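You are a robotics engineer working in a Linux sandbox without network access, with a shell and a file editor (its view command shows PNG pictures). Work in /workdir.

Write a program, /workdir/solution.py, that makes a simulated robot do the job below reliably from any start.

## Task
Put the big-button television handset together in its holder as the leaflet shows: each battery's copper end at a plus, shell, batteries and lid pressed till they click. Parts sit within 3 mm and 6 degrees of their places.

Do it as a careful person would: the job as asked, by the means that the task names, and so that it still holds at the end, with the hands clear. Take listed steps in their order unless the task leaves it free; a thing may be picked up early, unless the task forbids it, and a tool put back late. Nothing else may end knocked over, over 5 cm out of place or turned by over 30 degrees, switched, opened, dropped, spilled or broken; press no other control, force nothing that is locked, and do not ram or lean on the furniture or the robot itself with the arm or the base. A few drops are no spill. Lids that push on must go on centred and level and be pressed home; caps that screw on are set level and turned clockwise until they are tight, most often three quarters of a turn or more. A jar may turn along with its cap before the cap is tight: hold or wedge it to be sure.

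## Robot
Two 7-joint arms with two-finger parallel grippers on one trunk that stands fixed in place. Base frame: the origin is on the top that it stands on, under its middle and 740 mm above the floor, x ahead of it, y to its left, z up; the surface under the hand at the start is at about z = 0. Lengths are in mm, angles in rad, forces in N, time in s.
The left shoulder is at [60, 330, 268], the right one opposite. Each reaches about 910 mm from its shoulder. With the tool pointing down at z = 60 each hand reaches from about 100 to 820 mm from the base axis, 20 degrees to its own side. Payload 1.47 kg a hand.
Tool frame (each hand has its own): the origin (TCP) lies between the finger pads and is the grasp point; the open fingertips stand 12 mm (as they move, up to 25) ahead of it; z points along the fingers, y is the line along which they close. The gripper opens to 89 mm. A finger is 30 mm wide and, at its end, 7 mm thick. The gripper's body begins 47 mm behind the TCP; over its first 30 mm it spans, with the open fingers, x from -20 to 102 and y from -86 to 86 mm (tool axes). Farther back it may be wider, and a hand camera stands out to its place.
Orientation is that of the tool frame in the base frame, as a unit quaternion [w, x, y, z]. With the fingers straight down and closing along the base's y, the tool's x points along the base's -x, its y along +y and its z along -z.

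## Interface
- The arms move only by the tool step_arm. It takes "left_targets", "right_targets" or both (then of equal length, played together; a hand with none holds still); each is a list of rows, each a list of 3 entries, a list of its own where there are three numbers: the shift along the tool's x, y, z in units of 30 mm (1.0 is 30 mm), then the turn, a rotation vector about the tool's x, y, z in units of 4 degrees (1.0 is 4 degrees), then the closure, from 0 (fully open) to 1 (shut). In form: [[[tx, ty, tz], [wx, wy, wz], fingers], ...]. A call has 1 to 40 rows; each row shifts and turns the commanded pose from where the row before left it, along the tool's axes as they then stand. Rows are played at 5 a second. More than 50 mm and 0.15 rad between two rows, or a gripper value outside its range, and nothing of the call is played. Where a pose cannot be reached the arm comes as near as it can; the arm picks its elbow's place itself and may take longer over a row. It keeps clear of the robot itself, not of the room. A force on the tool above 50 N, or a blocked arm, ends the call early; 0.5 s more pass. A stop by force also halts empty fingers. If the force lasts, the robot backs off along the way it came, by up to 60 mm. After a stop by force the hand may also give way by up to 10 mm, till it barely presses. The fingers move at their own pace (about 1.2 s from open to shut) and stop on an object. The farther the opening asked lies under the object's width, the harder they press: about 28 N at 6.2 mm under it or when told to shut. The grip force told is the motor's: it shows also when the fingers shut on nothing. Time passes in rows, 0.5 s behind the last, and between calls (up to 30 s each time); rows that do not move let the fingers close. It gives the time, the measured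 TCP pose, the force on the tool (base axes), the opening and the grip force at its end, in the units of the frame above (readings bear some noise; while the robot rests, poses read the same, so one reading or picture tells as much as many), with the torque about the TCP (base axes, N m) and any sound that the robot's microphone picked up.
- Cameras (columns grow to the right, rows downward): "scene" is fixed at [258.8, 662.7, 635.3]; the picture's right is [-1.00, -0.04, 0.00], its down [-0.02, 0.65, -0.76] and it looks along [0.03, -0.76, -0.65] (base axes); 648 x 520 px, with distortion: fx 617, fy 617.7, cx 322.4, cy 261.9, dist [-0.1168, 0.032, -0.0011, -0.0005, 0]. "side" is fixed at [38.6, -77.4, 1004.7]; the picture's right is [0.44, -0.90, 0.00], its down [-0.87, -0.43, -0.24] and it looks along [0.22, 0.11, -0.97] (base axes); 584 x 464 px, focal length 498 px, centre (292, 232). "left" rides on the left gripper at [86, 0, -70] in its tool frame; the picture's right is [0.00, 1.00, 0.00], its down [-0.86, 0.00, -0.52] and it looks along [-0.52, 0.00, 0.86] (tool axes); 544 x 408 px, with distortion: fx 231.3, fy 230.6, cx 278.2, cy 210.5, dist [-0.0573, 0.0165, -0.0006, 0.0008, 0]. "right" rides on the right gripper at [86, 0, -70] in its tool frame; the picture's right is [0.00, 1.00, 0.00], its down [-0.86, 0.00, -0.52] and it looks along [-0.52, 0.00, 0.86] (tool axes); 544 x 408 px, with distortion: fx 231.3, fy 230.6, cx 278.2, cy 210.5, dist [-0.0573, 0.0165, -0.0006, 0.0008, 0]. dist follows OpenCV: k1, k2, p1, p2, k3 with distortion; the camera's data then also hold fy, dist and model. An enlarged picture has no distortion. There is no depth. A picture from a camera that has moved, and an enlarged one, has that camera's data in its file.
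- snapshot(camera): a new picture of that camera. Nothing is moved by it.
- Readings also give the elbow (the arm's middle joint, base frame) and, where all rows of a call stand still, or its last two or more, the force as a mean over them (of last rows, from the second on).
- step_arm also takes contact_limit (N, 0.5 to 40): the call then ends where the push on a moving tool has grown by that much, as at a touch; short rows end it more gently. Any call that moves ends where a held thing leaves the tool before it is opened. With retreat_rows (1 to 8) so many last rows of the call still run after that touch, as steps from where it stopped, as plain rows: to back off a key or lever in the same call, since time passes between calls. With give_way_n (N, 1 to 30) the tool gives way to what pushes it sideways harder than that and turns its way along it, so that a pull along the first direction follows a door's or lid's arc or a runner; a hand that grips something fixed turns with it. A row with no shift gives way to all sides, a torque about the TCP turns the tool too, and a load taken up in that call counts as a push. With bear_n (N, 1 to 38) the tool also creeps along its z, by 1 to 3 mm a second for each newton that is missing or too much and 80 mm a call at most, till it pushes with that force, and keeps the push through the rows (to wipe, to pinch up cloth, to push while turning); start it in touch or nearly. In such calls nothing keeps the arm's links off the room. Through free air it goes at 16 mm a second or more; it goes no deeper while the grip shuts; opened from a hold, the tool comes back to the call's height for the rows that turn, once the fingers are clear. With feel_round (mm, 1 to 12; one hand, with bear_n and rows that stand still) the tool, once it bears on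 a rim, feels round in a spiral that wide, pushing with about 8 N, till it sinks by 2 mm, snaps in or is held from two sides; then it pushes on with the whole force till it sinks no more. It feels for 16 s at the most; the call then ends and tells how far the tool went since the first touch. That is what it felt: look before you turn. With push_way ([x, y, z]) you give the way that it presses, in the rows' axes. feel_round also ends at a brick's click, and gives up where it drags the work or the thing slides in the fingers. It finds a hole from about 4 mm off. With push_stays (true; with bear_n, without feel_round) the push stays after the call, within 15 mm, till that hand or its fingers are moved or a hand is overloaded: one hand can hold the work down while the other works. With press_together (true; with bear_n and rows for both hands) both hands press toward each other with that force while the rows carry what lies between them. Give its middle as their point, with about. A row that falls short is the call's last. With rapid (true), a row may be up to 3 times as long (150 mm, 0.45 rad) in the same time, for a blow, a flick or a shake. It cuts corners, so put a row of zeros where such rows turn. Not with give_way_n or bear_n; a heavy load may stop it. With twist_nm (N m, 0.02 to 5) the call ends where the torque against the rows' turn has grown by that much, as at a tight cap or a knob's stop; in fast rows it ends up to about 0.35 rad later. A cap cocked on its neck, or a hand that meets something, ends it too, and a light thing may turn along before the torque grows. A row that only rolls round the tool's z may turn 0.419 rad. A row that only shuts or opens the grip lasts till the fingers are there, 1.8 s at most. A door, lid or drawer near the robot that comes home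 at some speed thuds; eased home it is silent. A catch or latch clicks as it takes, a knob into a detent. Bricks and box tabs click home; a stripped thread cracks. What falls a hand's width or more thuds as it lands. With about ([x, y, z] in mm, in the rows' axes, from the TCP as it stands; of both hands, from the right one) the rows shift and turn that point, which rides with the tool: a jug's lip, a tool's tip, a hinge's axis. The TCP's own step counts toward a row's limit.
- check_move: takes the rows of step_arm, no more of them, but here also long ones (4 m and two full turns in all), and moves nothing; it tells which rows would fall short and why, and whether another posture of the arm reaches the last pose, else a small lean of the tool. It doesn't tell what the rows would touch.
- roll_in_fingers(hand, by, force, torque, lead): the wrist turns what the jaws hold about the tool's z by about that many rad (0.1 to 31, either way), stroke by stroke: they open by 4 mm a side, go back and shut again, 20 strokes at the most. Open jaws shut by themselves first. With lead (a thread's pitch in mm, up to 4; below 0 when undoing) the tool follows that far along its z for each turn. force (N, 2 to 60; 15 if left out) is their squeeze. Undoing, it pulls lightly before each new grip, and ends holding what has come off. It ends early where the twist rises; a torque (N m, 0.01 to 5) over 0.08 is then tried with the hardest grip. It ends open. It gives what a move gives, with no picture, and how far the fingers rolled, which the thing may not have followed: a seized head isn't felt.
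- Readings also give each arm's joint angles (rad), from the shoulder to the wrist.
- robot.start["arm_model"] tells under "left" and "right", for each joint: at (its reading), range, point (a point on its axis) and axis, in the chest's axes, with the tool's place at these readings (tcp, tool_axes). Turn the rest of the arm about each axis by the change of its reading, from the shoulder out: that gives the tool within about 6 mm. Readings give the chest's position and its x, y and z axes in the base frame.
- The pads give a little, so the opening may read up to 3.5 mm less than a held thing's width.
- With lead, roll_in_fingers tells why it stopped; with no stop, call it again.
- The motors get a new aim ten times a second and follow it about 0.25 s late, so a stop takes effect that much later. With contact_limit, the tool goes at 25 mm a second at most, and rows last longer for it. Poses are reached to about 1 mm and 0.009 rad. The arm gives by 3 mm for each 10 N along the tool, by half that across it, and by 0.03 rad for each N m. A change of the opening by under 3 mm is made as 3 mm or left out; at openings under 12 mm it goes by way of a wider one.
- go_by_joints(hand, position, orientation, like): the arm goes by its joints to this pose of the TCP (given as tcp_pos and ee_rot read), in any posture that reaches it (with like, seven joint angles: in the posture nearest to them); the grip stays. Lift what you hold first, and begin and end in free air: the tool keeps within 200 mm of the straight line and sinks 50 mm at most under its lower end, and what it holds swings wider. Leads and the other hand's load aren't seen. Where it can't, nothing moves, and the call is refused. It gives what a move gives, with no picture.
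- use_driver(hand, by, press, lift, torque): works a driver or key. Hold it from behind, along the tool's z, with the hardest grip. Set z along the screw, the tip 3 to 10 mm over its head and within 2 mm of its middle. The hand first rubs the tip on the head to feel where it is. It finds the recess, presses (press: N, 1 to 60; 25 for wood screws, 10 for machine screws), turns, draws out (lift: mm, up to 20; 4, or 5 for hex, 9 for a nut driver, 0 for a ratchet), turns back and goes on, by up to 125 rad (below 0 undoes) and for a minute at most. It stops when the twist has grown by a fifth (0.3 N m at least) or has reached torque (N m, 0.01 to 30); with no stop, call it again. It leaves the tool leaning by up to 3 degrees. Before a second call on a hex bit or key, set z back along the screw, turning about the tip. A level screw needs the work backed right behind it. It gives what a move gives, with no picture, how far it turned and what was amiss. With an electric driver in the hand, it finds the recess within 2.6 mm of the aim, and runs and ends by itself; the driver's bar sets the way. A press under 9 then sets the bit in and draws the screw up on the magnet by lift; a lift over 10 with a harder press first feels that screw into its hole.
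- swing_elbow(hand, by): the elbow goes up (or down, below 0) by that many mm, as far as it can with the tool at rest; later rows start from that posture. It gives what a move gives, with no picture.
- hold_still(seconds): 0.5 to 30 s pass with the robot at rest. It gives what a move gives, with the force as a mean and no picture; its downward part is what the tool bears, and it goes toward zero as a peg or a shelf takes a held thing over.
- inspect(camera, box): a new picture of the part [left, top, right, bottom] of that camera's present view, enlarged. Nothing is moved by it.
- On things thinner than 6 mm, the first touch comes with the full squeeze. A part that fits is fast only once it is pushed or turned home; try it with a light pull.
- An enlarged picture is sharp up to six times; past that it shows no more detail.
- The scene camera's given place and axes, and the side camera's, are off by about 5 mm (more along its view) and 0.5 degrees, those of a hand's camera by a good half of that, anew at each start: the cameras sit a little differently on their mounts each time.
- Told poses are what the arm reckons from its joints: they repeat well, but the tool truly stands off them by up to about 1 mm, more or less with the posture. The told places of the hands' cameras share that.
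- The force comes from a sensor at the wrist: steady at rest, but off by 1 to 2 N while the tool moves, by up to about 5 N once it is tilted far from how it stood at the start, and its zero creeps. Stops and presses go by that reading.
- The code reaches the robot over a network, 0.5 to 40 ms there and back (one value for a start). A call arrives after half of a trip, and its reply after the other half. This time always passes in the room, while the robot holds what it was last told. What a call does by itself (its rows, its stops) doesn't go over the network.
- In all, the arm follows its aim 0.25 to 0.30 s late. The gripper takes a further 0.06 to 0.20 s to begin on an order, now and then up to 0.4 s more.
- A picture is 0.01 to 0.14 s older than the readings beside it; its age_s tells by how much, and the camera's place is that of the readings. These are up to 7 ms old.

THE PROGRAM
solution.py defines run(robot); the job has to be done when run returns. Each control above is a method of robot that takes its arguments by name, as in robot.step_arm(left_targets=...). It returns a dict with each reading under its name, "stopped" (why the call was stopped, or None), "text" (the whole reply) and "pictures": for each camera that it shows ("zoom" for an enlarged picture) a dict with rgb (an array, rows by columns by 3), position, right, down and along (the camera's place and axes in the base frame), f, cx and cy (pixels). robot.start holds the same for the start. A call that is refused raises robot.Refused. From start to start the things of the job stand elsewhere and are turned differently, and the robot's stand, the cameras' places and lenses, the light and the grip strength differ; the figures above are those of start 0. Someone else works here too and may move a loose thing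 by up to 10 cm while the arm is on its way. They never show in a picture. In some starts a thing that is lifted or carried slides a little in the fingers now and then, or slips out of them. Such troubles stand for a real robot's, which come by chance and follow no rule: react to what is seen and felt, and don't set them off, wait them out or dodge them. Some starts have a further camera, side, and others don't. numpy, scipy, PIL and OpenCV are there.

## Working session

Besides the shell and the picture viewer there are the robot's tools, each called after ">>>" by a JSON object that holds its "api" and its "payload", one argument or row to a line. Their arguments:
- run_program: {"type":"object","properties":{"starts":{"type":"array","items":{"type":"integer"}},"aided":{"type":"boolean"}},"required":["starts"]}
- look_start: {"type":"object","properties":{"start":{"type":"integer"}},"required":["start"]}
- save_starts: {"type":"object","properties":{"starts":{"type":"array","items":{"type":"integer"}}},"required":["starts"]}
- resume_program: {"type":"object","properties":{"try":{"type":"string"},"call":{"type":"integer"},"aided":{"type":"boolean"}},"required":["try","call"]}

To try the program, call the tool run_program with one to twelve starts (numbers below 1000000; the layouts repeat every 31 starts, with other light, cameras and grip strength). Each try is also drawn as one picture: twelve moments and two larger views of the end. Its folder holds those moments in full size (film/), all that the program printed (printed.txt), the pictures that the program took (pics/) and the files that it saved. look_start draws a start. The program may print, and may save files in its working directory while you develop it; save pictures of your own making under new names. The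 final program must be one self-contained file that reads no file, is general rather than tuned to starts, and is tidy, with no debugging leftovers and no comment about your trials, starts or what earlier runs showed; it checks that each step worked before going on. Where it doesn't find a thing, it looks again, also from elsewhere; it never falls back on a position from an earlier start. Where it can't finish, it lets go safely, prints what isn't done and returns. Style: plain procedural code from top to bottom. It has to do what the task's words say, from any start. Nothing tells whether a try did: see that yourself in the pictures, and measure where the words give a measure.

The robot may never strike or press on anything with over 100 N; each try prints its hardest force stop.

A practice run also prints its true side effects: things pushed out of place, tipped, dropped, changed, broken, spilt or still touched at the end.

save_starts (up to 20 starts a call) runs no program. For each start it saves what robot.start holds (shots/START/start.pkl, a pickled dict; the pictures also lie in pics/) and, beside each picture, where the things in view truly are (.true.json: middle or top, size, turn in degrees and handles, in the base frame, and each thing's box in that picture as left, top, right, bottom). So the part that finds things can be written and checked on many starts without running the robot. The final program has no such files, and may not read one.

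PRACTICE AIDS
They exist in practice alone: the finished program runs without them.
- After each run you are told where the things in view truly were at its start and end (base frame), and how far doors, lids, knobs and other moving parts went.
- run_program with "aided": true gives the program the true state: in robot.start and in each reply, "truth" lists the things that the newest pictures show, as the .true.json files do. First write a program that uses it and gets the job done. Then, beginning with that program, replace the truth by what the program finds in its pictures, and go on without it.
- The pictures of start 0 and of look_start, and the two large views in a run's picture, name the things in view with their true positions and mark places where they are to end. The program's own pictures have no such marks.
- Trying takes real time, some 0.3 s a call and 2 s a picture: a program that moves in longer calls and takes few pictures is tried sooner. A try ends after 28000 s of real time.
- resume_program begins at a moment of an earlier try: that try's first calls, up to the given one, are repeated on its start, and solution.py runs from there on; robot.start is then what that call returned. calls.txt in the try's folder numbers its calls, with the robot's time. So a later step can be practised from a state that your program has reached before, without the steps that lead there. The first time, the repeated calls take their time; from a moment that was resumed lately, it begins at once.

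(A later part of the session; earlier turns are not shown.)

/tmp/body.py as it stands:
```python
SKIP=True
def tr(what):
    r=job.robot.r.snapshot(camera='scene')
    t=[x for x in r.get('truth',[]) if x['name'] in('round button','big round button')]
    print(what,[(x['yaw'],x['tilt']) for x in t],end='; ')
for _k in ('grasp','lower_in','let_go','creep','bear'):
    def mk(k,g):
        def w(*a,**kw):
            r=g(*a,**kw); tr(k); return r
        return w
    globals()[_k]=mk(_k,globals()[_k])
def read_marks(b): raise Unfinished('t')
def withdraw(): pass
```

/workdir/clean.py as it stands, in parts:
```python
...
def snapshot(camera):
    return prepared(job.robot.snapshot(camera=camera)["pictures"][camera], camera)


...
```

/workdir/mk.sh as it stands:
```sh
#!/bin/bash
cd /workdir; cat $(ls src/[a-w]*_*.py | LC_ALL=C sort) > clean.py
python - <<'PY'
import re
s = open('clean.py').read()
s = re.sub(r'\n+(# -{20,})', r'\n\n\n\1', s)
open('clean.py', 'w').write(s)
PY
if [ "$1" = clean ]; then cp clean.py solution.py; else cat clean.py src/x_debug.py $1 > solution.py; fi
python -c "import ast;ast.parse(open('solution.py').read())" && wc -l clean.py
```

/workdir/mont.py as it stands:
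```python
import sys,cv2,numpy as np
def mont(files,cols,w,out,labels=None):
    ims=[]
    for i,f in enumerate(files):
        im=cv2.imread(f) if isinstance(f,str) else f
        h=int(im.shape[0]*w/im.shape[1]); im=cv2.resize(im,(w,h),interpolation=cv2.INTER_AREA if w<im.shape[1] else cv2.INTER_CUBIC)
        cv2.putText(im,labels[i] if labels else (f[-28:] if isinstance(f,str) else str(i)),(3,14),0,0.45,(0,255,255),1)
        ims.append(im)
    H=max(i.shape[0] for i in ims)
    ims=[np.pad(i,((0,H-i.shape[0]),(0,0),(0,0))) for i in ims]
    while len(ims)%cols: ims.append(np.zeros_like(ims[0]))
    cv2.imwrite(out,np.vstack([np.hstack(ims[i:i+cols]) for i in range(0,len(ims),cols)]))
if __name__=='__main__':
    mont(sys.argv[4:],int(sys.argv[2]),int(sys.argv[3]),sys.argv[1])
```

View /workdir/runs/058_start135/film.png

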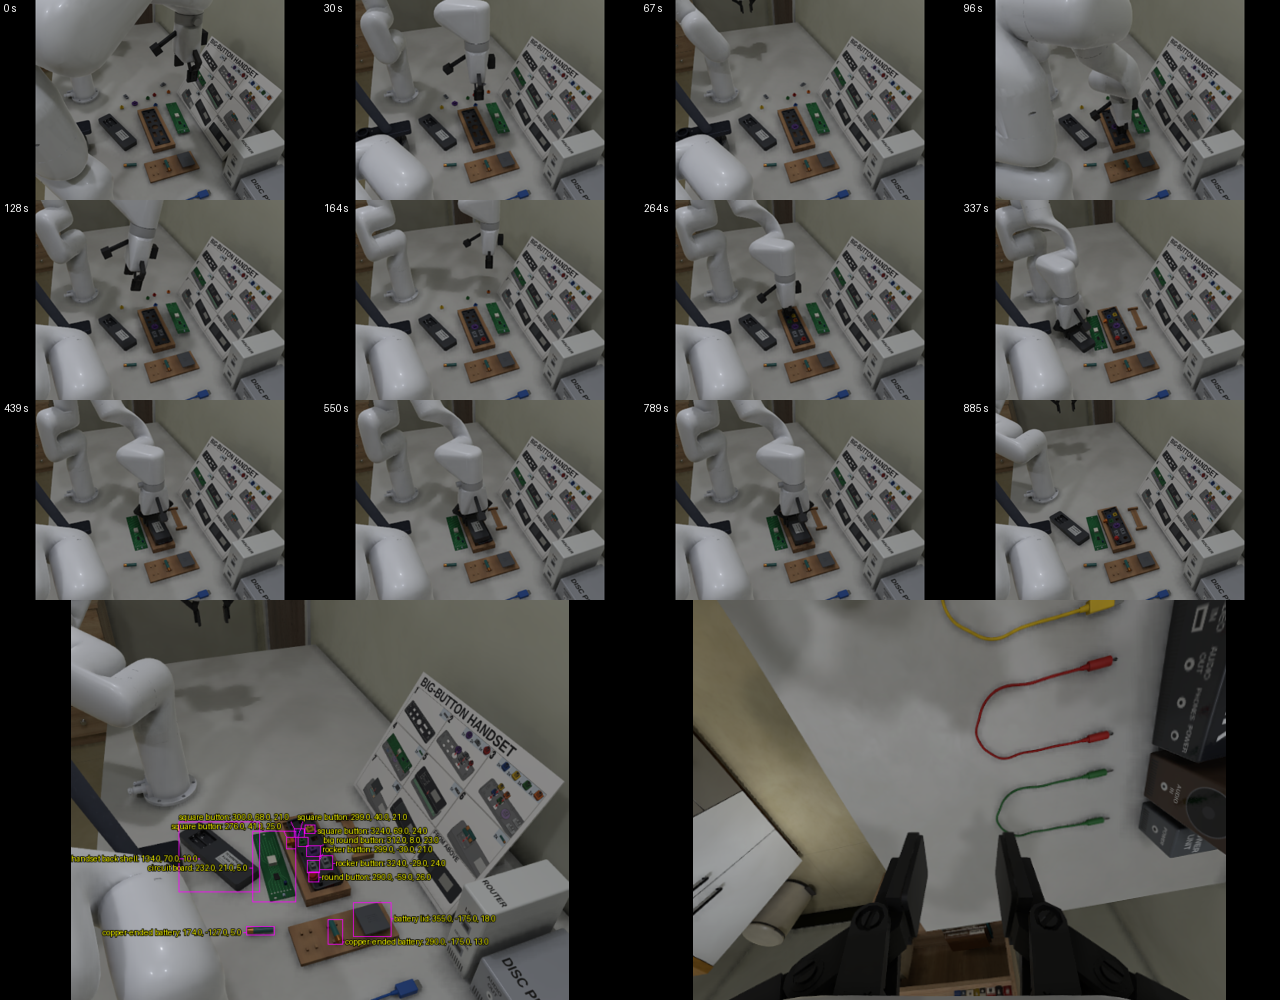

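```bash
cd /workdir; ls runs/058_start135 runs/058_start135/film; wc -l runs/058_start135/calls.txt; sed -n 170,330p runs/058_start135/calls.txt | cut -c1-170
```

```text
runs/058_start135:
calls.txt
film
film.png
pics
printed.txt
solution.py

runs/058_start135/film:
00_0s.png
01_30s.png
02_67s.png
03_96s.png
04_128s.png
05_164s.png
06_264s.png
07_337s.png
08_439s.png
09_550s.png
10_789s.png
11_885s.png
530 runs/058_start135/calls.txt
170 253.0 s inspect
171 253.1 s check_move
172 255.7 s step_arm
173 255.7 s inspect
174 259.2 s step_arm
175 260.5 s step_arm
176 263.5 s step_arm
177 263.5 s inspect
178 263.6 s inspect
179 265.3 s step_arm
180 266.4 s step_arm
181 267.8 s step_arm
182 268.8 s step_arm
183 268.8 s inspect
184 268.9 s check_move
185 270.2 s step_arm
186 270.3 s inspect
187 270.4 s inspect
188 270.4 s inspect
189 270.5 s inspect
190 270.5 s inspect
191 270.6 s inspect
192 270.7 s inspect
193 270.8 s inspect
194 270.9 s check_move
195 272.1 s step_arm
196 272.1 s inspect
197 272.1 s inspect
198 273.9 s step_arm
199 274.0 s inspect
200 274.0 s inspect
201 277.4 s step_arm
202 278.7 s step_arm
203 281.1 s step_arm
204 281.1 s inspect
205 281.2 s inspect
206 283.2 s step_arm
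207 284.4 s step_arm
208 285.7 s step_arm
209 286.7 s step_arm
210 286.7 s inspect
211 286.8 s inspect
212 286.9 s check_move
213 290.1 s step_arm
214 290.1 s inspect
215 290.2 s inspect
216 292.2 s step_arm
217 292.2 s inspect
218 292.3 s inspect
219 295.7 s step_arm
220 297.6 s step_arm
221 300.6 s step_arm
222 300.6 s inspect
223 300.6 s inspect
224 302.2 s step_arm
225 319.5 s step_arm
226 320.8 s step_arm
227 323.6 s step_arm
228 324.3 s step_arm
229 325.7 s step_arm
230 326.8 s step_arm
231 328.2 s step_arm
232 328.3 s check_move
233 330.1 s step_arm
234 330.1 s inspect
235 330.1 s inspect
236 332.1 s step_arm
237 332.2 s inspect
238 332.2 s inspect
239 335.5 s step_arm
240 337.1 s step_arm
241 340.1 s step_arm
242 340.1 s inspect
243 340.2 s inspect
244 342.0 s step_arm
245 352.8 s step_arm
246 354.1 s step_arm
247 356.8 s step_arm
248 357.6 s step_arm
249 360.1 s step_arm
250 361.2 s step_arm
251 362.6 s step_arm
252 362.6 s check_move
253 364.4 s step_arm
254 364.4 s inspect
255 364.5 s inspect
256 366.5 s step_arm
257 366.5 s inspect
258 366.6 s inspect
259 366.7 s check_move
260 369.9 s step_arm
261 369.9 s snapshot
262 370.0 s inspect
263 374.4 s check_move
264 380.9 s step_arm
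265 381.0 s inspect
266 386.3 s swing_elbow
267 386.4 s check_move
268 387.2 s swing_elbow
269 390.8 s step_arm
270 390.8 s inspect
271 390.9 s inspect
272 393.1 s step_arm
273 393.1 s inspect
274 393.1 s inspect
275 396.6 s step_arm
276 398.5 s step_arm
277 399.7 s step_arm
278 401.9 s step_arm
279 402.6 s step_arm
280 405.3 s step_arm
281 406.2 s step_arm
282 407.6 s step_arm
283 407.7 s check_move
284 409.6 s step_arm
285 409.6 s inspect
286 409.7 s inspect
287 411.7 s step_arm
288 411.7 s inspect
289 411.8 s inspect
290 415.1 s step_arm
291 416.8 s step_arm
292 419.9 s step_arm
293 419.9 s inspect
294 420.0 s inspect
295 422.1 s step_arm
296 439.2 s step_arm
297 440.5 s step_arm
298 443.5 s step_arm
299 444.3 s step_arm
300 446.5 s step_arm
301 447.7 s step_arm
302 449.1 s step_arm
303 449.1 s check_move
304 450.9 s step_arm
305 450.9 s inspect
306 451.0 s inspect
307 453.0 s step_arm
308 453.0 s inspect
309 453.1 s inspect
310 456.5 s step_arm
311 458.4 s step_arm
312 461.6 s step_arm
313 461.6 s inspect
314 461.6 s inspect
315 463.4 s step_arm
316 473.9 s step_arm
317 475.1 s step_arm
318 478.1 s step_arm
319 478.9 s step_arm
320 481.1 s step_arm
321 482.3 s step_arm
322 483.6 s step_arm
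323 483.7 s check_move
324 485.5 s step_arm
325 485.5 s inspect
326 485.6 s inspect
327 487.5 s step_arm
328 487.6 s inspect
329 487.6 s inspect
330 490.9 s step_arm
```

```bash
cd /workdir; ls runs/058_start135/pics | grep png | sed -n '1,400p' | tr '\n' ' ' | cut -c1-3000; cat rs.py; cat fv.py
```

```text
000_left.png 000_right.png 000_scene.png 000_side.png 001_zoom.png 005_right.png 006_zoom.png 007_zoom.png 008_zoom.png 010_zoom.png 011_zoom.png 014_zoom.png 015_zoom.png 017_zoom.png 018_zoom.png 024_zoom.png 025_zoom.png 027_zoom.png 028_zoom.png 031_zoom.png 032_zoom.png 034_zoom.png 035_zoom.png 039_left.png 040_zoom.png 041_zoom.png 042_zoom.png 043_zoom.png 044_zoom.png 045_zoom.png 046_zoom.png 047_zoom.png 048_zoom.png 049_zoom.png 050_zoom.png 051_zoom.png 055_zoom.png 060_zoom.png 061_zoom.png 067_zoom.png 078_zoom.png 083_zoom.png 084_zoom.png 090_zoom.png 097_zoom.png 102_zoom.png 103_zoom.png 109_zoom.png 113_left.png 114_zoom.png 115_zoom.png 116_zoom.png 119_left.png 120_zoom.png 121_zoom.png 122_zoom.png 127_zoom.png 132_zoom.png 133_zoom.png 141_zoom.png 149_zoom.png 157_zoom.png 158_zoom.png 166_zoom.png 169_zoom.png 174_zoom.png 175_zoom.png 180_zoom.png 184_zoom.png 188_zoom.png 189_zoom.png 197_zoom.png 200_zoom.png 205_zoom.png 206_zoom.png 211_zoom.png 214_zoom.png 215_zoom.png 216_zoom.png 217_zoom.png 218_zoom.png 219_zoom.png 220_zoom.png 221_zoom.png 224_zoom.png 225_zoom.png 227_zoom.png 228_zoom.png 233_zoom.png 234_zoom.png 239_zoom.png 240_zoom.png 243_zoom.png 244_zoom.png 247_zoom.png 248_zoom.png 252_zoom.png 253_zoom.png 265_zoom.png 266_zoom.png 268_zoom.png 269_zoom.png 274_zoom.png 275_zoom.png 287_zoom.png 288_zoom.png 290_zoom.png 291_zoom.png 294_left.png 295_zoom.png 299_zoom.png 304_zoom.png 305_zoom.png 307_zoom.png 308_zoom.png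 320_zoom.png 321_zoom.png 323_zoom.png 324_zoom.png 328_zoom.png 329_zoom.png 341_zoom.png 342_zoom.png 344_zoom.png 345_zoom.png 349_zoom.png 350_zoom.png 362_zoom.png 363_zoom.png 365_zoom.png 366_zoom.png 371_zoom.png 372_zoom.png 384_zoom.png 385_zoom.png 387_zoom.png 388_zoom.png 392_zoom.png 393_zoom.png 405_zoom.png 406_zoom.png 408_zoom.png 409_zoom.png 413_zoom.png 414_zoom.png 426_zoom.png 427_zoom.png 429_zoom.png 430_zoom.png 434_zoom.png 435_zoom.png 449_zoom.png 450_zoom.png 452_zoom.png 453_zoom.png 457_zoom.png 458_zoom.png 472_zoom.png 473_zoom.png 475_zoom.png 476_zoom.png 480_zoom.png 481_zoom.png 495_zoom.png 496_zoom.png 498_zoom.png 499_zoom.png 503_zoom.png 504_zoom.png 517_zoom.png 518_zoom.png 520_zoom.png 521_zoom.png 525_zoom.png 526_zoom.png 538_zoom.png 539_zoom.png 541_zoom.png 542_zoom.png 546_zoom.png 547_zoom.png 559_zoom.png 560_zoom.png 562_zoom.png 563_zoom.png 567_zoom.png 568_zoom.png 
"""rs.py RUN CALL [body.py]: build a solution that resumes from a saved state"""
import sys,base64,subprocess,glob
run,call=sys.argv[1],int(sys.argv[2])
S=base64.b64encode(open(max(f for f in glob.glob(f"runs/{run}/state*.pkl") if int(f[-8:-4])<=call),"rb").read()).decode()
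body=open(sys.argv[3]).read() if len(sys.argv)>3 else ''
open('/tmp/extra.py','w').write(f'''
import base64
def begin(robot):
    load_state(robot,pickle.loads(base64.b64decode("{S}")))
    _calls[0]={call}; job.now.setdefault('time_s',0); call("hold_still",seconds=0.5)
def find_holder(): pass
def calibrate_hands(): pass
_as0=assemble
def assemble(part):
    if not part.seated: _as0(part)
_cb=check_buttons; _rm=read_marks
def check_buttons(b):
    if not job.parts[8].seated and not SKIP: _cb(b)
def read_marks(b):
    if not SKIP or not READ: _rm(b)
SKIP=False; READ=False
'''+body)
subprocess.run(['./mk.sh','/tmp/extra.py'])
import sys
from mont import mont
d=sys.argv[1]; ns=sys.argv[4:]
mont([f'runs/{d}/fit{int(n):03d}.jpg' for n in ns],int(sys.argv[2]),int(sys.argv[3]),'v/a.png',ns)
```

```bash
cd /workdir; rm -f v/a.png; python - <<'E'
import cv2,numpy as np
ns=[233,234,239,240,243,244,247,248,252,253,265,266,268,269,274,275]
ims=[]
for n in ns:
    im=cv2.imread(f'runs/058_start135/pics/{n:03d}_zoom.png'); im=(np.clip(im/255*1.3,0,1)**.7*255).astype(np.uint8)
    im=cv2.resize(im,(400,300),interpolation=cv2.INTER_AREA); cv2.putText(im,str(n),(5,20),0,.7,(0,0,255),2); ims.append(im)
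cv2.imwrite('v/a.png',np.vstack([np.hstack(ims[i:i+4]) for i in range(0,16,4)]))
E
```

```text
(no output)
```

View /workdir/v/a.png

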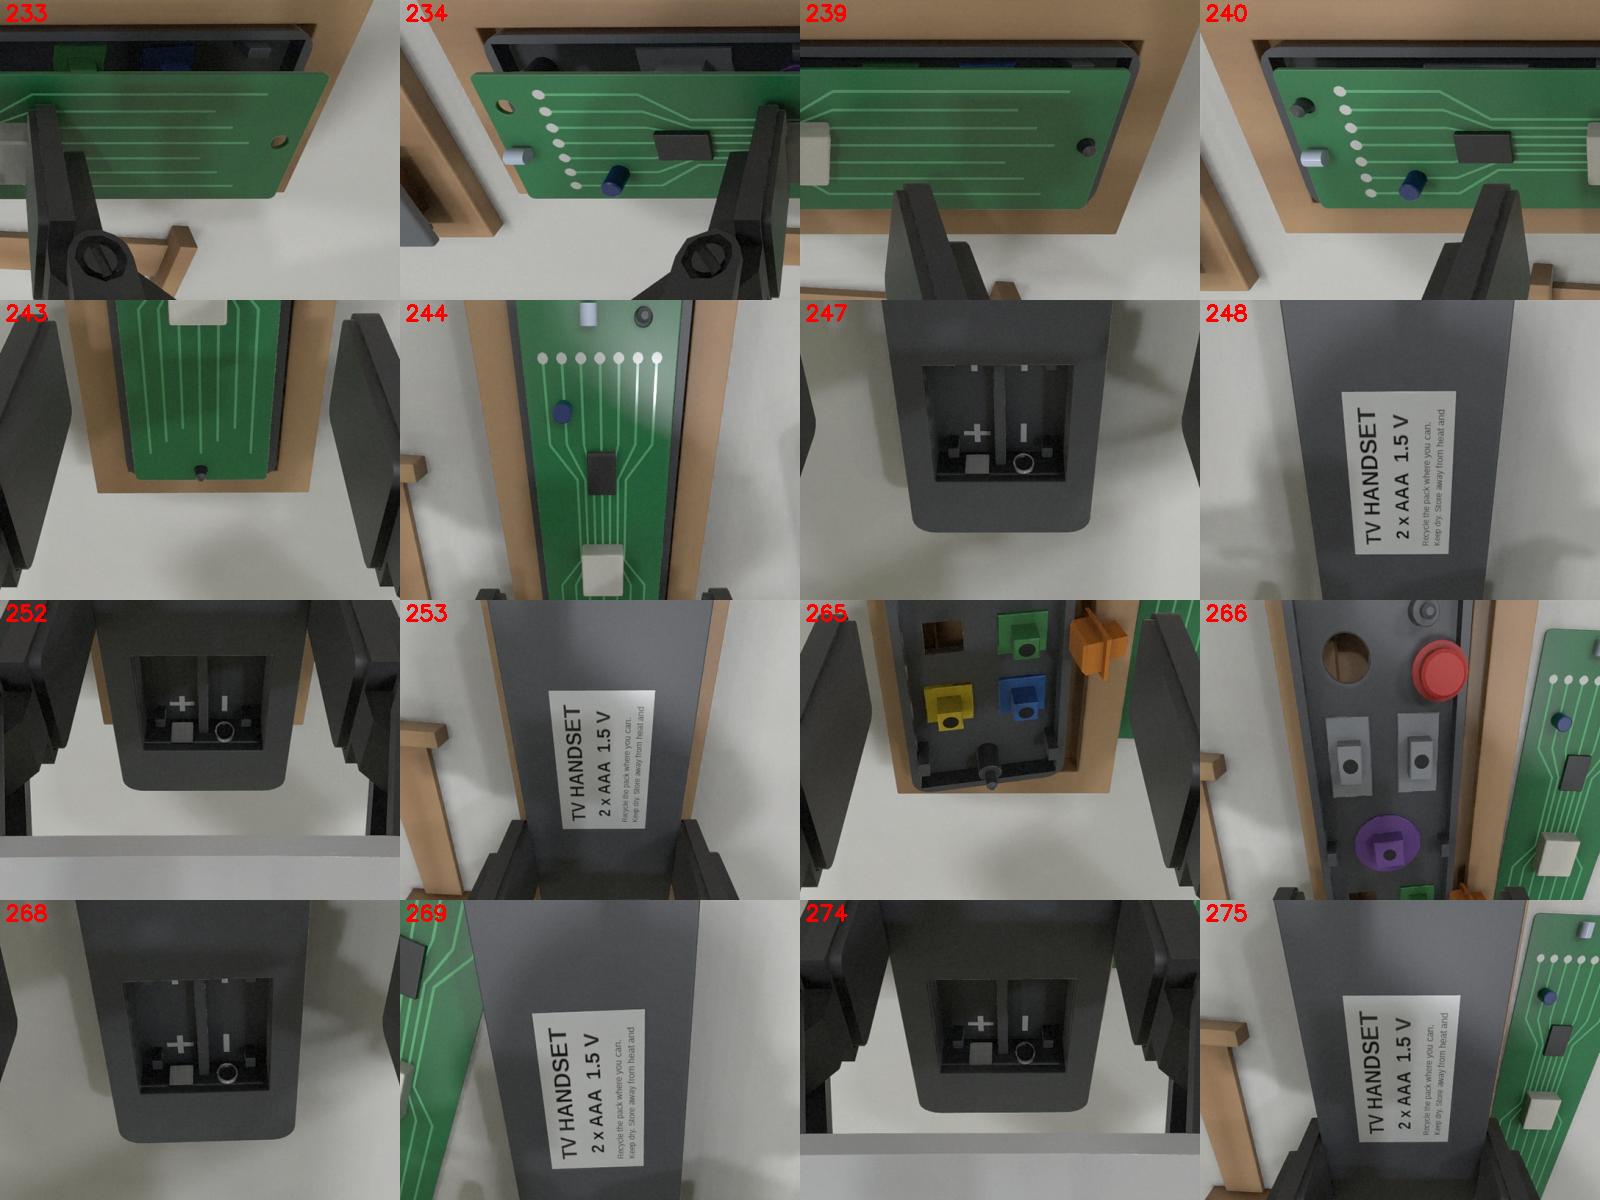

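```bash
cd /workdir; cp solution.py solution_058.py; cat > solution.py <<'E'
def run(robot):
    print(robot.start["text"][:1500])
    r = robot.hold_still(seconds=0.5)
    print(r["text"][:900])
    robot.snapshot(camera="left")
    robot.snapshot(camera="scene")
    robot.snapshot(camera="side")
    robot.snapshot(camera="right")
E
cat src/x_debug.py | head -80
```

```text
# ======== development only
import pickle,time,sys
np.set_printoptions(precision=2,suppress=True,linewidth=170)
_log=open('log.txt','w'); _n=[0]; _calls=[0]
def log(*a): print(f"[{_calls[0]} {job.now['time_s']:.0f}s]",*a,file=_log,flush=True)
def fs(f):
    return f"({f[0,3]:.2f},{f[1,3]:.2f},{f[2,3]:.2f} y{yaw_of(f):.2f} t{np.degrees(np.arcsin(f[2,0])):.1f},{np.degrees(np.arcsin(f[2,1])):.1f})"
def fb(f): return fs(f if job.bench is None else inv(job.bench)@f)
_fit=fit; _quiet=[False]
def _show(who,pictures,model,frame,f,sh,extra=None):
    _n[0]+=1
    name=next((k for k,v in globals().items() if v is model),'shell')
    log(f'fit#{_n[0]}',who,name,f'{sh:.2f}',fb(f),'d',fs(inv(frame)@f))
    ims=[]
    for p in pictures:
        im=(np.clip(p.rgb[:,:,::-1]/255*1.3,0,1)**0.7*255).astype(np.uint8).copy()
        pts=visible_edges(p,model,f)[0]
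        for u in project(p,apply(f,pts)): cv2.circle(im,tuple(np.round(u*4).astype(int).tolist()),3,(0,255,255),-1,cv2.LINE_AA,2)
        ims.append(im)
    if extra is not None: pickle.dump(([{**{k:v for k,v in vars(p).items() if k not in('smooth','rgb')},'png':cv2.imencode('.png',p.rgb)[1]} for p in pictures],name,model,frame,extra,f,job.bench,tool(job.hand or 'left')),open(f'fit{_n[0]:03d}.pkl','wb'))
    cv2.imwrite(f'fit{_n[0]:03d}.jpg',np.hstack(ims))
def fit(pictures,model,frame,freedom,reach=1.5):
    f,sh=_fit(pictures,model,frame,freedom,reach)
    if not _quiet[0]: _show(sys._getframe(1).f_code.co_name,pictures,model,frame,f,sh,(freedom,reach) if SAVE else None)
    return f,sh
_match=match
def match(pictures,part,frame,turns,span):
    _quiet[0]=True; f,sh=_match(pictures,part,frame,turns,span); _quiet[0]=False
    _show(sys._getframe(1).f_code.co_name.replace('<genexpr>','identify')+'*'*bool(part.trail),pictures,part.model,frame,f,sh,(part.name,list(turns),span,job.back.seated) if part.trail or SAVE else None)
    return f,sh
class _Robot:
    def __init__(s,r): s.r=r; s.start=r.start; s.Refused=r.Refused
    def __getattr__(s,k):
        def f(**a):
            r=getattr(s.r,k)(**a); _calls[0]+=1
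            if k not in('inspect','snapshot','check_move'):
                h=a.get('hand') or ('left' if 'left_targets' in a else 'right' if 'right_targets' in a else job.hand); job.now.update(r)
                o={x:y for x,y in a.items() if 'targets' not in x}
                ex={x:y for x,y in r.items() if not x.startswith(('left','right','chest','head','stop')) and x not in('text','pictures','time_s','stopped','truth')}
                fr=sys._getframe(1); names=[]
                while fr and len(names)<5: names.append(fr.f_code.co_name); fr=fr.f_back
                log(k[:4],h[0],'/'.join(n for n in names if n not in('call','play','w'))[:24],len(a.get(h+'_targets',[])),fb(tool(h)),'F',np.round(r[h+'_force'],1),'o',r[h+'_opening'],"J%.1f,%.1f,%.1f"%tuple(r[h+'_joint angles'][:3]),o or '',(r['stopped'] or '').split('; the comm')[0],str(ex or '').replace('\n',' '))
            return r
        return f
def _wrap(name):
    g=globals()[name]
    def w(*a,**k):
        if name=='pick_up' and not a[0].tipping: save_state()
        r=g(*a,**k)
        if name=='go' and not r: log('GO FAILED',a[0],fb(a[1]),'at',fb(tool(a[0])),np.round(job.now[a[0]+'_joint angles'],2))
        if name=='calibrate' and a[0] in job.mount: m=job.mount[a[0]]; log('mount',m[0][:3,3],np.degrees(turn_of(m[0])),round(m[1],4),'bench',fs(job.bench))
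        if name=='plan': log('==== plan',a[0].name,job.hand,a[0].turn,a[0].slant,'TIP' if a[0].tipping else 'TRAIL' if a[0].trail else '',fb(a[0].place))
        if name in('locate','grasp','sits_well','lower_in','shows_seated') and not r:
            log('!!!! FAILED',name,a[0].name); say(name[:4],a[0])
        if name=='go' and not r and not QUIET: print(_calls[0],'go',str(job.now['stopped']).split('): ')[-1][4:16],end='; ')
        if name=='drag': say('drag',a[0])
        if name=='set_down': say('tip' if a[0].tipping else 'down',a[0])
        return r
    globals()[name]=w
def save_state():
    fv={k:{a:(b if a not in('rgb','smooth') else getattr(b,'shape',b)) for a,b in vars(v).items()} for k,v in job.first_views.items()}
    pickle.dump(dict(mount=job.mount,closure=job.closure,aim=job.aim,bench=job.bench,hand=job.hand,le=job.leaflet_end,fv=fv,parts=[{k:getattr(p,k) for k in('place','seated','seat','trail','failed','way','barred')} for p in [job.shell]+job.parts]),open(f'state{_calls[0]:04d}.pkl','wb'))
def load_state(robot,S):
    job.robot,job.now=robot,dict(robot.start)
    job.shell=thing("front shell", HOLES, None, (196, 56), spots=[(-45, 0), (45, 0)]); job.parts=handset_parts(job.shell)
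    job.back=job.parts[9]; job.clicks=0; job.load=None; job.leaflet_end=S.get('le',-300)
    for k in('mount','closure','aim','bench','hand'): setattr(job,k,S[k])
    job.first_views={k:SimpleNamespace(**{**v,'rgb':np.zeros(v['rgb'],np.uint8)}) for k,v in S['fv'].items()}
    for p,d in zip([job.shell]+job.parts,S['parts']): vars(p).update(d); p.failed=list(p.failed); p.barred=list(p.barred)
SAVE=False; QUIET=False
def say(what,part): print(what,end=' ') if QUIET else print(_calls[0],what,part.name.replace(' button',''),end='; ')
for _k in('go','calibrate','plan','pick_up','locate','grasp','sits_well','lower_in','shows_seated','set_down','drag'): _wrap(_k)
_pa=plus_ahead
def plus_ahead(p,s):
    r=_pa(p,s); log('plus',r); cv2.imwrite('plus.jpg',p.rgb[:,:,::-1]); return r
_ir=in_reach
def in_reach(h,g,*a):
    r=_ir(h,g,*a)
    if not r: log('no reach',sys._getframe(1).f_code.co_name,h,fb(g))
```

>>> {"api": "resume_program", "payload": {
  "try": "058_start135",
  "call": 224
}}

```text
start 135: the program ran to its end; ended at 303 s after 5 calls; force stops 0; side effects: rc back is still touched; picture: runs/059_start135/film.png
truly, at the start (base frame, mm): round button middle [368.0, 218.0, 8.0], turned 91.0 degrees; rocker button middle [240.0, 249.0, 8.0], turned 108.0 degrees; rocker button middle [434.0, 287.0, 8.0], turned 23.0 degrees; big round button middle [267.0, 187.0, 8.0], turned -65.0 degrees; square button middle [439.0, 220.0, 8.0], turned 68.0 degrees; square button middle [333.0, 205.0, 8.0], turned -25.0 degrees; square button middle [207.0, 178.0, 8.0], turned 85.0 degrees; square button middle [351.0, 146.0, 8.0], turned 57.0 degrees; circuit board middle [408.0, 38.0, 17.0], turned -95.0 degrees; handset back shell middle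 [160.0, 40.0, 10.0], turned -68.0 degrees; copper-ended battery middle [174.0, -127.0, 5.0], turned 167.0 degrees; copper-ended battery middle [290.0, -175.0, 13.0], turned -90.0 degrees; battery lid middle [355.0, -175.0, 18.0], turned -90.0 degrees; handset leaflet middle [572.0, -4.0, 133.0], turned -90.0 degrees; handset front shell middle [305.0, 10.0, 24.0], turned -90.0 degrees; battery rest middle [305.0, -175.0, 9.0], turned -90.0 degrees
truly, at the end (base frame, mm): handset back shell middle [305.0, 11.0, 37.0], turned -90.0 degrees; copper-ended battery middle [174.0, -127.0, 5.0], turned 167.0 degrees; copper-ended battery middle [290.0, -175.0, 13.0], turned -90.0 degrees; battery lid middle [355.0, -175.0, 18.0], turned -90.0 degrees; handset front shell middle [305.0, 11.0, 24.0], turned -90.0 degrees; ribbed rest middle [408.0, 38.0, 6.0], turned -95.0 degrees; battery rest middle [305.0, -175.0, 9.0], turned -90.0 degrees; handset leaflet middle [572.0, -4.0, 133.0], turned -90.0 degrees; video plug middle [358.0, -303.0, 6.0], turned -90.0 degrees; router middle [524.0, -288.0, 80.0], turned -90.0 degrees; video lead middle [244.0, -355.0, 3.0]; network plug middle [360.0, -473.0, 7.0], turned -90.0 degrees; video plug middle [358.0, -407.0, 6.0], turned -90.0 degrees
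time_s: 302.2
left_tcp_pos: [304.4, 10.3, 62.9]
left_ee_rot: [-0.001, -0.706, 0.708, -0.001]
left_force: [0.3, -0.5, -0.7]
left_torque: [0.06, 0.08, -0.01]
left_opening: 55.9
left_grip_force: 27.7
left_joint angles: [1.143, 0.08, -0.223, 2.492, 0.037, 0.567, -0.684]
left_elbow: [102.0, 267.2, 555.9]
right_tcp_pos: [155.3, -687.3, 300.9]
right_ee_rot: [-0.002, 0.793, 0.609, -0.002]
right_force: [-0.1, 0.2, -0.2]
right_torque: [-0.03, 0.0, 0.0]
right_opening: 37.6
right_grip_force: 0.0
right_joint angles: [0.201, -0.998, -0.965, 2.128, -0.773, 1.695, -1.89]
right_elbow: [-157.0, -417.8, 452.1]
left joints allow a turn about the tool's z of: [2.269, -3.665]
chest position: [-0.0, 0.1, 268.1]
chest axes: [[1.0, 0.0, 0.0], [0.0, 1.0, 0.0], [0.0, 0.0, 1.0]]
stopped in row 5 (left hand): the force on the tool changed by as much as was asked; the commanded pose now lies on the row's line, as far along as the tool got
time_s: 303.2
left_tcp_pos: [304.5, 10.2, 62.9]
left_ee_rot: [-0.001, -0.706, 0.708, -0.001]
left_force: [0.3, -0.5, -0.7]
left_mean force: [0.29, -0.5, -0.75]
left_torque: [0.07, 0.07, -0.02]
left_opening: 55.9
left_grip_force: 27.3
left_joint angles: [1.143, 0.082, -0.223, 2.492, 0.037, 0.567, -0.684]
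left_elbow: [102.0, 267.2, 555.9]
right_tcp_pos: [155.3, -687.3, 300.9]
right_ee_rot: [-0.002, 0.793, 0.609, -0.002]
right_force: [-0.1, 0.1, -0.2]
right_mean force: [-0.13, 0.2, -0.16]
right_torque: [-0.02, -0.01, 0.0]
right_opening: 37.6
right_grip_force: 0.1
right_joint angles: [0.201, -0.998, -0.965, 2.128, -0.773, 1.695, -1.89]
right_elbow: [-157.0, -417.8, 452.1]
chest position: [-0.0, 0.1, 268.1]
chest axes: [[1.0, 0.0, 0.0], [0.0, 1.0, 0.0], [0.0, 0.0, 1.0]]
```

>>> {"api": "resume_program", "payload": {
  "try": "058_start135",
  "call": 225
}}

```text
start 135: the program ran to its end; ended at 321 s after 5 calls; force stops 0; side effects: rc back is still touched; picture: runs/060_start135/film.png
truly, at the start (base frame, mm): round button middle [368.0, 218.0, 8.0], turned 91.0 degrees; rocker button middle [240.0, 249.0, 8.0], turned 108.0 degrees; rocker button middle [434.0, 287.0, 8.0], turned 23.0 degrees; big round button middle [267.0, 187.0, 8.0], turned -65.0 degrees; square button middle [439.0, 220.0, 8.0], turned 68.0 degrees; square button middle [333.0, 205.0, 8.0], turned -25.0 degrees; square button middle [207.0, 178.0, 8.0], turned 85.0 degrees; square button middle [351.0, 146.0, 8.0], turned 57.0 degrees; circuit board middle [408.0, 38.0, 17.0], turned -95.0 degrees; handset back shell middle [160.0, 40.0, 10.0], turned -68.0 degrees; copper-ended battery middle [174.0, -127.0, 5.0], turned 167.0 degrees; copper-ended battery middle [290.0, -175.0, 13.0], turned -90.0 degrees; battery lid middle [355.0, -175.0, 18.0], turned -90.0 degrees; handset leaflet middle [572.0, -4.0, 133.0], turned -90.0 degrees; handset front shell middle [305.0, 10.0, 24.0], turned -90.0 degrees; battery rest middle [305.0, -175.0, 9.0], turned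 -90.0 degrees
truly, at the end (base frame, mm): handset back shell middle [305.0, 9.0, 34.0], turned -89.0 degrees; copper-ended battery middle [174.0, -127.0, 5.0], turned 167.0 degrees; copper-ended battery middle [290.0, -175.0, 13.0], turned -90.0 degrees; battery lid middle [355.0, -175.0, 18.0], turned -90.0 degrees; handset front shell middle [305.0, 10.0, 24.0], turned -90.0 degrees; ribbed rest middle [408.0, 38.0, 6.0], turned -95.0 degrees; battery rest middle [305.0, -175.0, 9.0], turned -90.0 degrees; handset leaflet middle [572.0, -4.0, 133.0], turned -90.0 degrees; video plug middle [358.0, -303.0, 6.0], turned -90.0 degrees; router middle [524.0, -288.0, 80.0], turned -90.0 degrees; video lead middle [244.0, -355.0, 3.0]; network plug middle [360.0, -473.0, 7.0], turned -90.0 degrees; video plug middle [358.0, -407.0, 6.0], turned -90.0 degrees
time_s: 319.5
left_tcp_pos: [305.1, 8.3, 60.2]
left_ee_rot: [0.001, 0.714, -0.7, -0.002]
left_force: [7.0, -0.7, 3.1]
left_mean force: [0.59, -0.49, 4.56]
left_torque: [-0.09, -0.24, -1.08]
left_opening: 55.9
left_grip_force: 27.2
left_joint angles: [1.107, 0.098, -0.187, 2.478, 0.038, 0.571, -0.66]
left_elbow: [104.2, 263.0, 555.1]
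right_tcp_pos: [155.0, -687.3, 300.8]
right_ee_rot: [-0.001, 0.793, 0.609, -0.002]
right_force: [-0.1, 0.2, -0.2]
right_mean force: [-0.14, 0.19, -0.15]
right_torque: [-0.03, 0.0, 0.0]
right_opening: 37.6
right_grip_force: 0.1
right_joint angles: [0.201, -0.998, -0.965, 2.128, -0.773, 1.695, -1.89]
right_elbow: [-157.1, -418.0, 452.0]
left joints allow a turn about the tool's z of: [2.443, -3.665]
the left tool went since the first touch: [0.1, -1.2, 0.0]
chest position: [-0.0, 0.1, 268.1]
chest axes: [[1.0, 0.0, 0.0], [0.0, 1.0, 0.0], [0.0, 0.0, 1.0]]
time_s: 320.6
left_tcp_pos: [305.1, 8.3, 60.2]
left_ee_rot: [0.001, 0.714, -0.7, -0.002]
left_force: [6.9, -0.8, 3.0]
left_mean force: [6.92, -0.82, 3.04]
left_torque: [-0.08, -0.26, -1.07]
left_opening: 55.9
left_grip_force: 27.5
left_joint angles: [1.107, 0.098, -0.187, 2.478, 0.038, 0.571, -0.66]
left_elbow: [104.2, 263.0, 555.1]
right_tcp_pos: [155.0, -687.3, 300.8]
right_ee_rot: [-0.001, 0.793, 0.609, -0.002]
right_force: [-0.2, 0.2, -0.1]
right_mean force: [-0.13, 0.17, -0.12]
right_torque: [-0.02, -0.02, 0.0]
right_opening: 37.6
right_grip_force: 0.1
right_joint angles: [0.201, -0.998, -0.965, 2.128, -0.773, 1.695, -1.89]
right_elbow: [-157.1, -418.0, 452.0]
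chest position: [-0.0, 0.1, 268.1]
chest axes: [[1.0, 0.0, 0.0], [0.0, 1.0, 0.0], [0.0, 0.0, 1.0]]
```

```bash
cd /workdir; cp solution_058.py solution.py; python - <<'E'
import re,glob,collections,numpy as np
D=collections.defaultdict(list)
for f in sorted(glob.glob('runs/0[3-5]*/log.txt')):
    for m in re.finditer(r'\[(\d+) \d+s\] fit#(\d+) sits_well (\w+) ([\d.]+) .* d \(([-\d.]+),([-\d.]+),([-\d.]+) y',open(f).read()):
        D[m[3]].append((float(m[4]),np.linalg.norm([float(m[k]) for k in (5,6,7)]),f[5:-8],int(m[2])))
for k,v in D.items():
    s=np.array([x[0] for x in v]); d=np.array([x[1] for x in v])
    print(k,len(v),'share pct',np.percentile(s,[0,2,5,10,25,50,90]).round(2),'shift',np.percentile(d,[50,90,95,98,100]).round(2))
    print('    ',[(round(a,2),round(b,1),r,n) for a,b,r,n in sorted(v)[:9]])
E
cat src/d_fit.py | sed -n 20,140p
```

```text
ROUND 50 share pct [0.45 0.47 0.5  0.55 0.57 0.66 0.78] shift [0.48 0.89 0.97 0.98 1.01]
     [(0.45, np.float64(0.5), '054_start108', 62), (0.47, np.float64(0.9), '040_start63', 43), (0.49, np.float64(0.6), '057_start124', 62), (0.52, np.float64(0.3), '057_start120', 57), (0.55, np.float64(0.1), '057_start127', 57), (0.55, np.float64(0.4), '057_start122', 61), (0.55, np.float64(0.7), '042_start77', 3), (0.56, np.float64(0.2), '031_start48', 27), (0.56, np.float64(0.4), '040_start70', 42)]
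ROCKER 101 share pct [0.45 0.47 0.54 0.57 0.62 0.68 0.77] shift [0.37 0.84 0.97 1.28 1.53]
     [(0.45, np.float64(0.3), '057_start124', 57), (0.46, np.float64(0.7), '040_start63', 53), (0.47, np.float64(0.4), '057_start126', 54), (0.47, np.float64(0.6), '041_start64', 77), (0.52, np.float64(0.4), '057_start122', 43), (0.54, np.float64(0.5), '057_start122', 56), (0.54, np.float64(0.5), '054_start103', 50), (0.55, np.float64(0.2), '034_start31', 53), (0.55, np.float64(0.4), '045_start105', 33)]
BIG 51 share pct [0.51 0.53 0.57 0.62 0.69 0.77 0.86] shift [0.37 0.77 0.86 0.92 0.96]
     [(0.51, np.float64(0.5), '040_start70', 69), (0.53, np.float64(0.2), '040_start74', 57), (0.57, np.float64(0.3), '034_start55', 56), (0.58, np.float64(0.4), '057_start122', 38), (0.59, np.float64(0.7), '043_start78', 46), (0.62, np.float64(0.7), '054_start104', 40), (0.63, np.float64(0.1), '040_start63', 58), (0.63, np.float64(0.3), '057_start124', 39), (0.64, np.float64(0.7), '054_start108', 39)]
SQUARE 192 share pct [0.37 0.45 0.5  0.53 0.63 0.73 0.86] shift [0.47 0.9  1.02 1.29 1.75]
     [(0.37, np.float64(0.6), '057_start124', 72), (0.42, np.float64(0.6), '034_start31', 72), (0.44, np.float64(0.4), '040_start63', 71), (0.45, np.float64(0.4), '040_start63', 81), (0.45, np.float64(0.7), '034_start44', 77), (0.46, np.float64(0.5), '057_start124', 82), (0.46, np.float64(0.6), '057_start122', 71), (0.47, np.float64(0.7), '034_start31', 80), (0.49, np.float64(0.5), '054_start108', 72)]
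BOARD 47 share pct [0.5  0.56 0.74 0.77 0.79 0.81 0.84] shift [0.38 0.75 1.01 1.17 1.32]
     [(0.5, np.float64(0.4), '031_start48', 73), (0.56, np.float64(1.0), '034_start31', 100), (0.74, np.float64(0.7), '057_start126', 94), (0.75, np.float64(0.1), '045_start105', 87), (0.76, np.float64(1.2), '031_start39', 86), (0.77, np.float64(0.7), '054_start112', 93), (0.77, np.float64(1.3), '040_start67', 91), (0.78, np.float64(0.3), '034_start61', 86), (0.78, np.float64(0.4), '034_start34', 85)]
BACK 51 share pct [0.19 0.35 0.6  0.71 0.8  0.88 0.93] shift [0.5  0.85 1.29 1.63 1.71]
     [(0.19, np.float64(0.2), '041_start90', 217), (0.35, np.float64(0.8), '057_start128', 95), (0.59, np.float64(0.6), '034_start61', 98), (0.61, np.float64(0.2), '031_start48', 100), (0.71, np.float64(0.3), '040_start75', 100), (0.71, np.float64(0.9), '045_start105', 92), (0.74, np.float64(0.4), '057_start119', 102), (0.77, np.float64(0.2), '054_start108', 102), (0.78, np.float64(0.8), '040_start86', 102)]
BATTERY 100 share pct [0.   0.19 0.2  0.34 0.39 0.46 0.58] shift [0.5  1.24 1.39 1.67 1.95]
     [(0.0, np.float64(1.1), '054_start112', 110), (0.17, np.float64(0.8), '054_start108', 114), (0.19, np.float64(0.6), '043_start65', 154), (0.19, np.float64(0.9), '054_start108', 118), (0.19, np.float64(1.1), '057_start127', 104), (0.2, np.float64(0.4), '054_start108', 122), (0.26, np.float64(1.4), '032_start39', 20), (0.26, np.float64(1.6), '040_start67', 103), (0.27, np.float64(0.2), '054_start100', 103)]
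LID 47 share pct [0.22 0.39 0.46 0.48 0.52 0.58 0.7 ] shift [0.33 0.72 0.78 0.91 1.  ]
     [(0.22, np.float64(0.5), '034_start31', 192), (0.41, np.float64(0.5), '057_start122', 134), (0.46, np.float64(0.1), '040_start63', 118), (0.47, np.float64(0.2), '034_start34', 129), (0.47, np.float64(0.3), '041_start64', 174), (0.48, np.float64(0.3), '057_start121', 123), (0.48, np.float64(0.7), '040_start79', 117), (0.49, np.float64(0.4), '043_start65', 174), (0.49, np.float64(0.7), '040_start75', 121)]
def prism_edges(solid, eye):
    """Rows of point, outward normal across the line of sight and tint along the edges of a prism."""
    eye = apply(inv(solid.axes), eye)
    low, high = [np.c_[solid.corners, np.full(len(solid.corners), z)] for z in (solid.bottom, solid.top)]
    starts, ends = high, np.roll(high, -1, 0)
    if solid.top > solid.bottom:
        facing = np.cross(ends - high, eye - high)[:, 2] < 0
        upright = (facing != np.roll(facing, 1)) | (len(high) == 4)
        starts, ends = np.vstack([starts, low, low[upright]]), np.vstack([ends, np.roll(low, -1, 0), high[upright]])
    lengths = norm(ends - starts, axis=1)
    counts = np.ceil(np.minimum(lengths / 1.4, 2.2 * np.sqrt(lengths))).astype(int)
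    parts = np.concatenate([(np.arange(count) + 1) / (count + 1) for count in counts])
    along = np.repeat(ends - starts, counts, 0)
    points = np.repeat(starts, counts, 0) + parts[:, None] * along
    normals = np.cross(points - eye, along)
    outward = np.where((normals * (points - (low + high).mean(0) / 2)).sum(1) < 0, -1, 1)
    normals *= (outward / norm(normals, axis=1))[:, None]
    return np.c_[apply(solid.axes, points), normals @ solid.axes[:3, :3].T, np.tile(solid.tint, (len(points), 1))]


def visible_edges(picture, model, frame):
    eye = apply(inv(frame), picture.pose[:3, 3])
    edges = np.vstack([prism_edges(solid, eye) for solid in model])
    pixels = project(picture, apply(frame, edges[:, :3]))
    edges = edges[((pixels > 5) & (pixels < np.array(picture.rgb.shape[1::-1]) - 6)).all(1)]
    for other, place in [(model, frame), *picture.in_front]:
        points = apply(inv(place) @ frame, edges[:, :3])
        edges = edges[~hidden(points, apply(inv(place), picture.pose[:3, 3]), other)]
    return edges[:, :3], edges[:, 3:6], edges[:, 6:]


def sample(image, pixels):
    flat = pixels.reshape(len(pixels), -1, 2).astype(np.float32)
    return cv2.remap(image, flat, None, cv2.INTER_LINEAR, borderMode=cv2.BORDER_REPLICATE).reshape(
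        *pixels.shape[:-1], 3)


def contrast(change, tints):
    """The strength of edges from the change of colour across them (edge, trial, colour)."""
    tinted = np.maximum((change * tints[:, None]).sum(2), 0)
    return np.where(tints.any(1)[:, None], tinted, norm(change, axis=2))


def pixel_size(picture, frame):
    return norm(frame[:3, 3] - picture.pose[:3, 3]) / picture.focal[0]


def search(picture, model, frames, span):
    """Of the frames, each shifted level by up to span mm, the one whose edges show best; gives it and its score."""
    ticks = np.linspace(-span, span, 17)
    shifts = np.stack(np.meshgrid(ticks, ticks, [0]), -1).reshape(-1, 3)
    blur = max(span / 14 / pixel_size(picture, frames[0]), 1)
    image = cv2.GaussianBlur(picture.rgb.astype(np.float32), (0, 0), blur)
    best, most = frames[0], 0
    for frame in frames:
        points, normals, tints = visible_edges(picture, model, frame)
        if len(points) > 10:
            some = slice(None, None, len(points) // 150 + 1)
            points, normals = apply(frame, points[some]), normals[some] @ frame[:3, :3].T
            across = project(picture, points + 0.1 * normals) - project(picture, points)
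            across *= (blur / norm(across, axis=1))[:, None]
            pixels = project(picture, points[:, None] + shifts)
            change = sample(image, pixels - across[:, None]) - sample(image, pixels + across[:, None])
            strength = contrast(change, tints[some])
            scores = (strength / (strength + 10)).sum(0) / max(len(points), 70)
            if scores.max() > most:
                best, most = pose(shifts[scores.argmax()]) @ frame, scores.max()
    return best, most


def edge_offsets(picture, model, frame, reach):
    """For each edge point: how a twist of the frame moves it, and how far off the picture shows it (or nan)."""
    points, normals, tints = visible_edges(picture, model, frame)
    if len(points) == 0:
        return np.zeros((0, 7))
    pixels = project(picture, apply(frame, points))
    across = (project(picture, apply(frame, points + 0.01 * normals)) - pixels) * 100
    scale = norm(across, axis=1)
    across /= scale[:, None]
    count = int(np.clip(reach * np.median(scale), 3, 50))
    ticks = np.arange(-count - 1, count + 2)
    strips = (pixels[:, None, None] + ticks[:, None, None] * across[:, None, None]
              + np.arange(-2, 3)[:, None] * (across[:, ::-1] * (1, -1))[:, None, None])
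    colours = sample(picture.smooth, strips).mean(2)
    strength = contrast(colours[:, :-2] - colours[:, 2:], tints)
    peaks = (strength[:, 1:-1] >= np.maximum(strength[:, :-2], strength[:, 2:])) & (strength[:, 1:-1] > picture.grain)
    index = (peaks * np.sqrt(strength[:, 1:-1]) * np.exp(-(ticks[2:-2] / count) ** 2)).argmax(1)
    before, peak, after = [strength[np.arange(len(points)), index + k] for k in range(3)]
    offsets = ticks[index + 2] + (after - before) / np.maximum(2 * (2 * peak - before - after), 1e-6)
    return np.c_[normals, np.cross(points, normals), np.where(peaks.any(1), offsets / scale, np.nan)]


def fit(pictures, model, frame, freedom, reach=1.5):
    """Moves the frame till the model's edges lie on those in the pictures; gives it and the share that do.

    freedom is how far it may be off along (mm) and about (degrees) its own axes."""
    stiffness = (np.array(freedom) * np.repeat([1, np.pi / 180], 3)) ** -2.0
    close = max(0.25, 1.2 * max(pixel_size(picture, frame) for picture in pictures))
    moved = np.zeros(6)
    for within in np.geomspace(max(reach, 2 * close), 2 * close, 6):
        edges = np.vstack([edge_offsets(picture, model, frame, within) for picture in pictures])
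        seen = edges[~np.isnan(edges[:, 6])]
        if len(seen) < 20:
            return frame, 0.0
        levers, offsets, step = seen[:, :6], seen[:, 6], np.zeros(6)
        for spread in within * np.array([0.7, 0.5, 0.35, 0.35]):
            weights = (1 + ((offsets - levers @ step) / spread) ** 2) ** -2 / spread ** 2 / 4
            step = np.linalg.solve(levers.T * weights @ levers + np.diag(stiffness),
                                   levers.T * weights @ offsets - stiffness * moved)
        frame, moved = frame @ twist(step[:3], step[3:]), moved + step
    return frame, (abs(offsets - levers @ step) < close).sum() / max(len(edges), 70)
```

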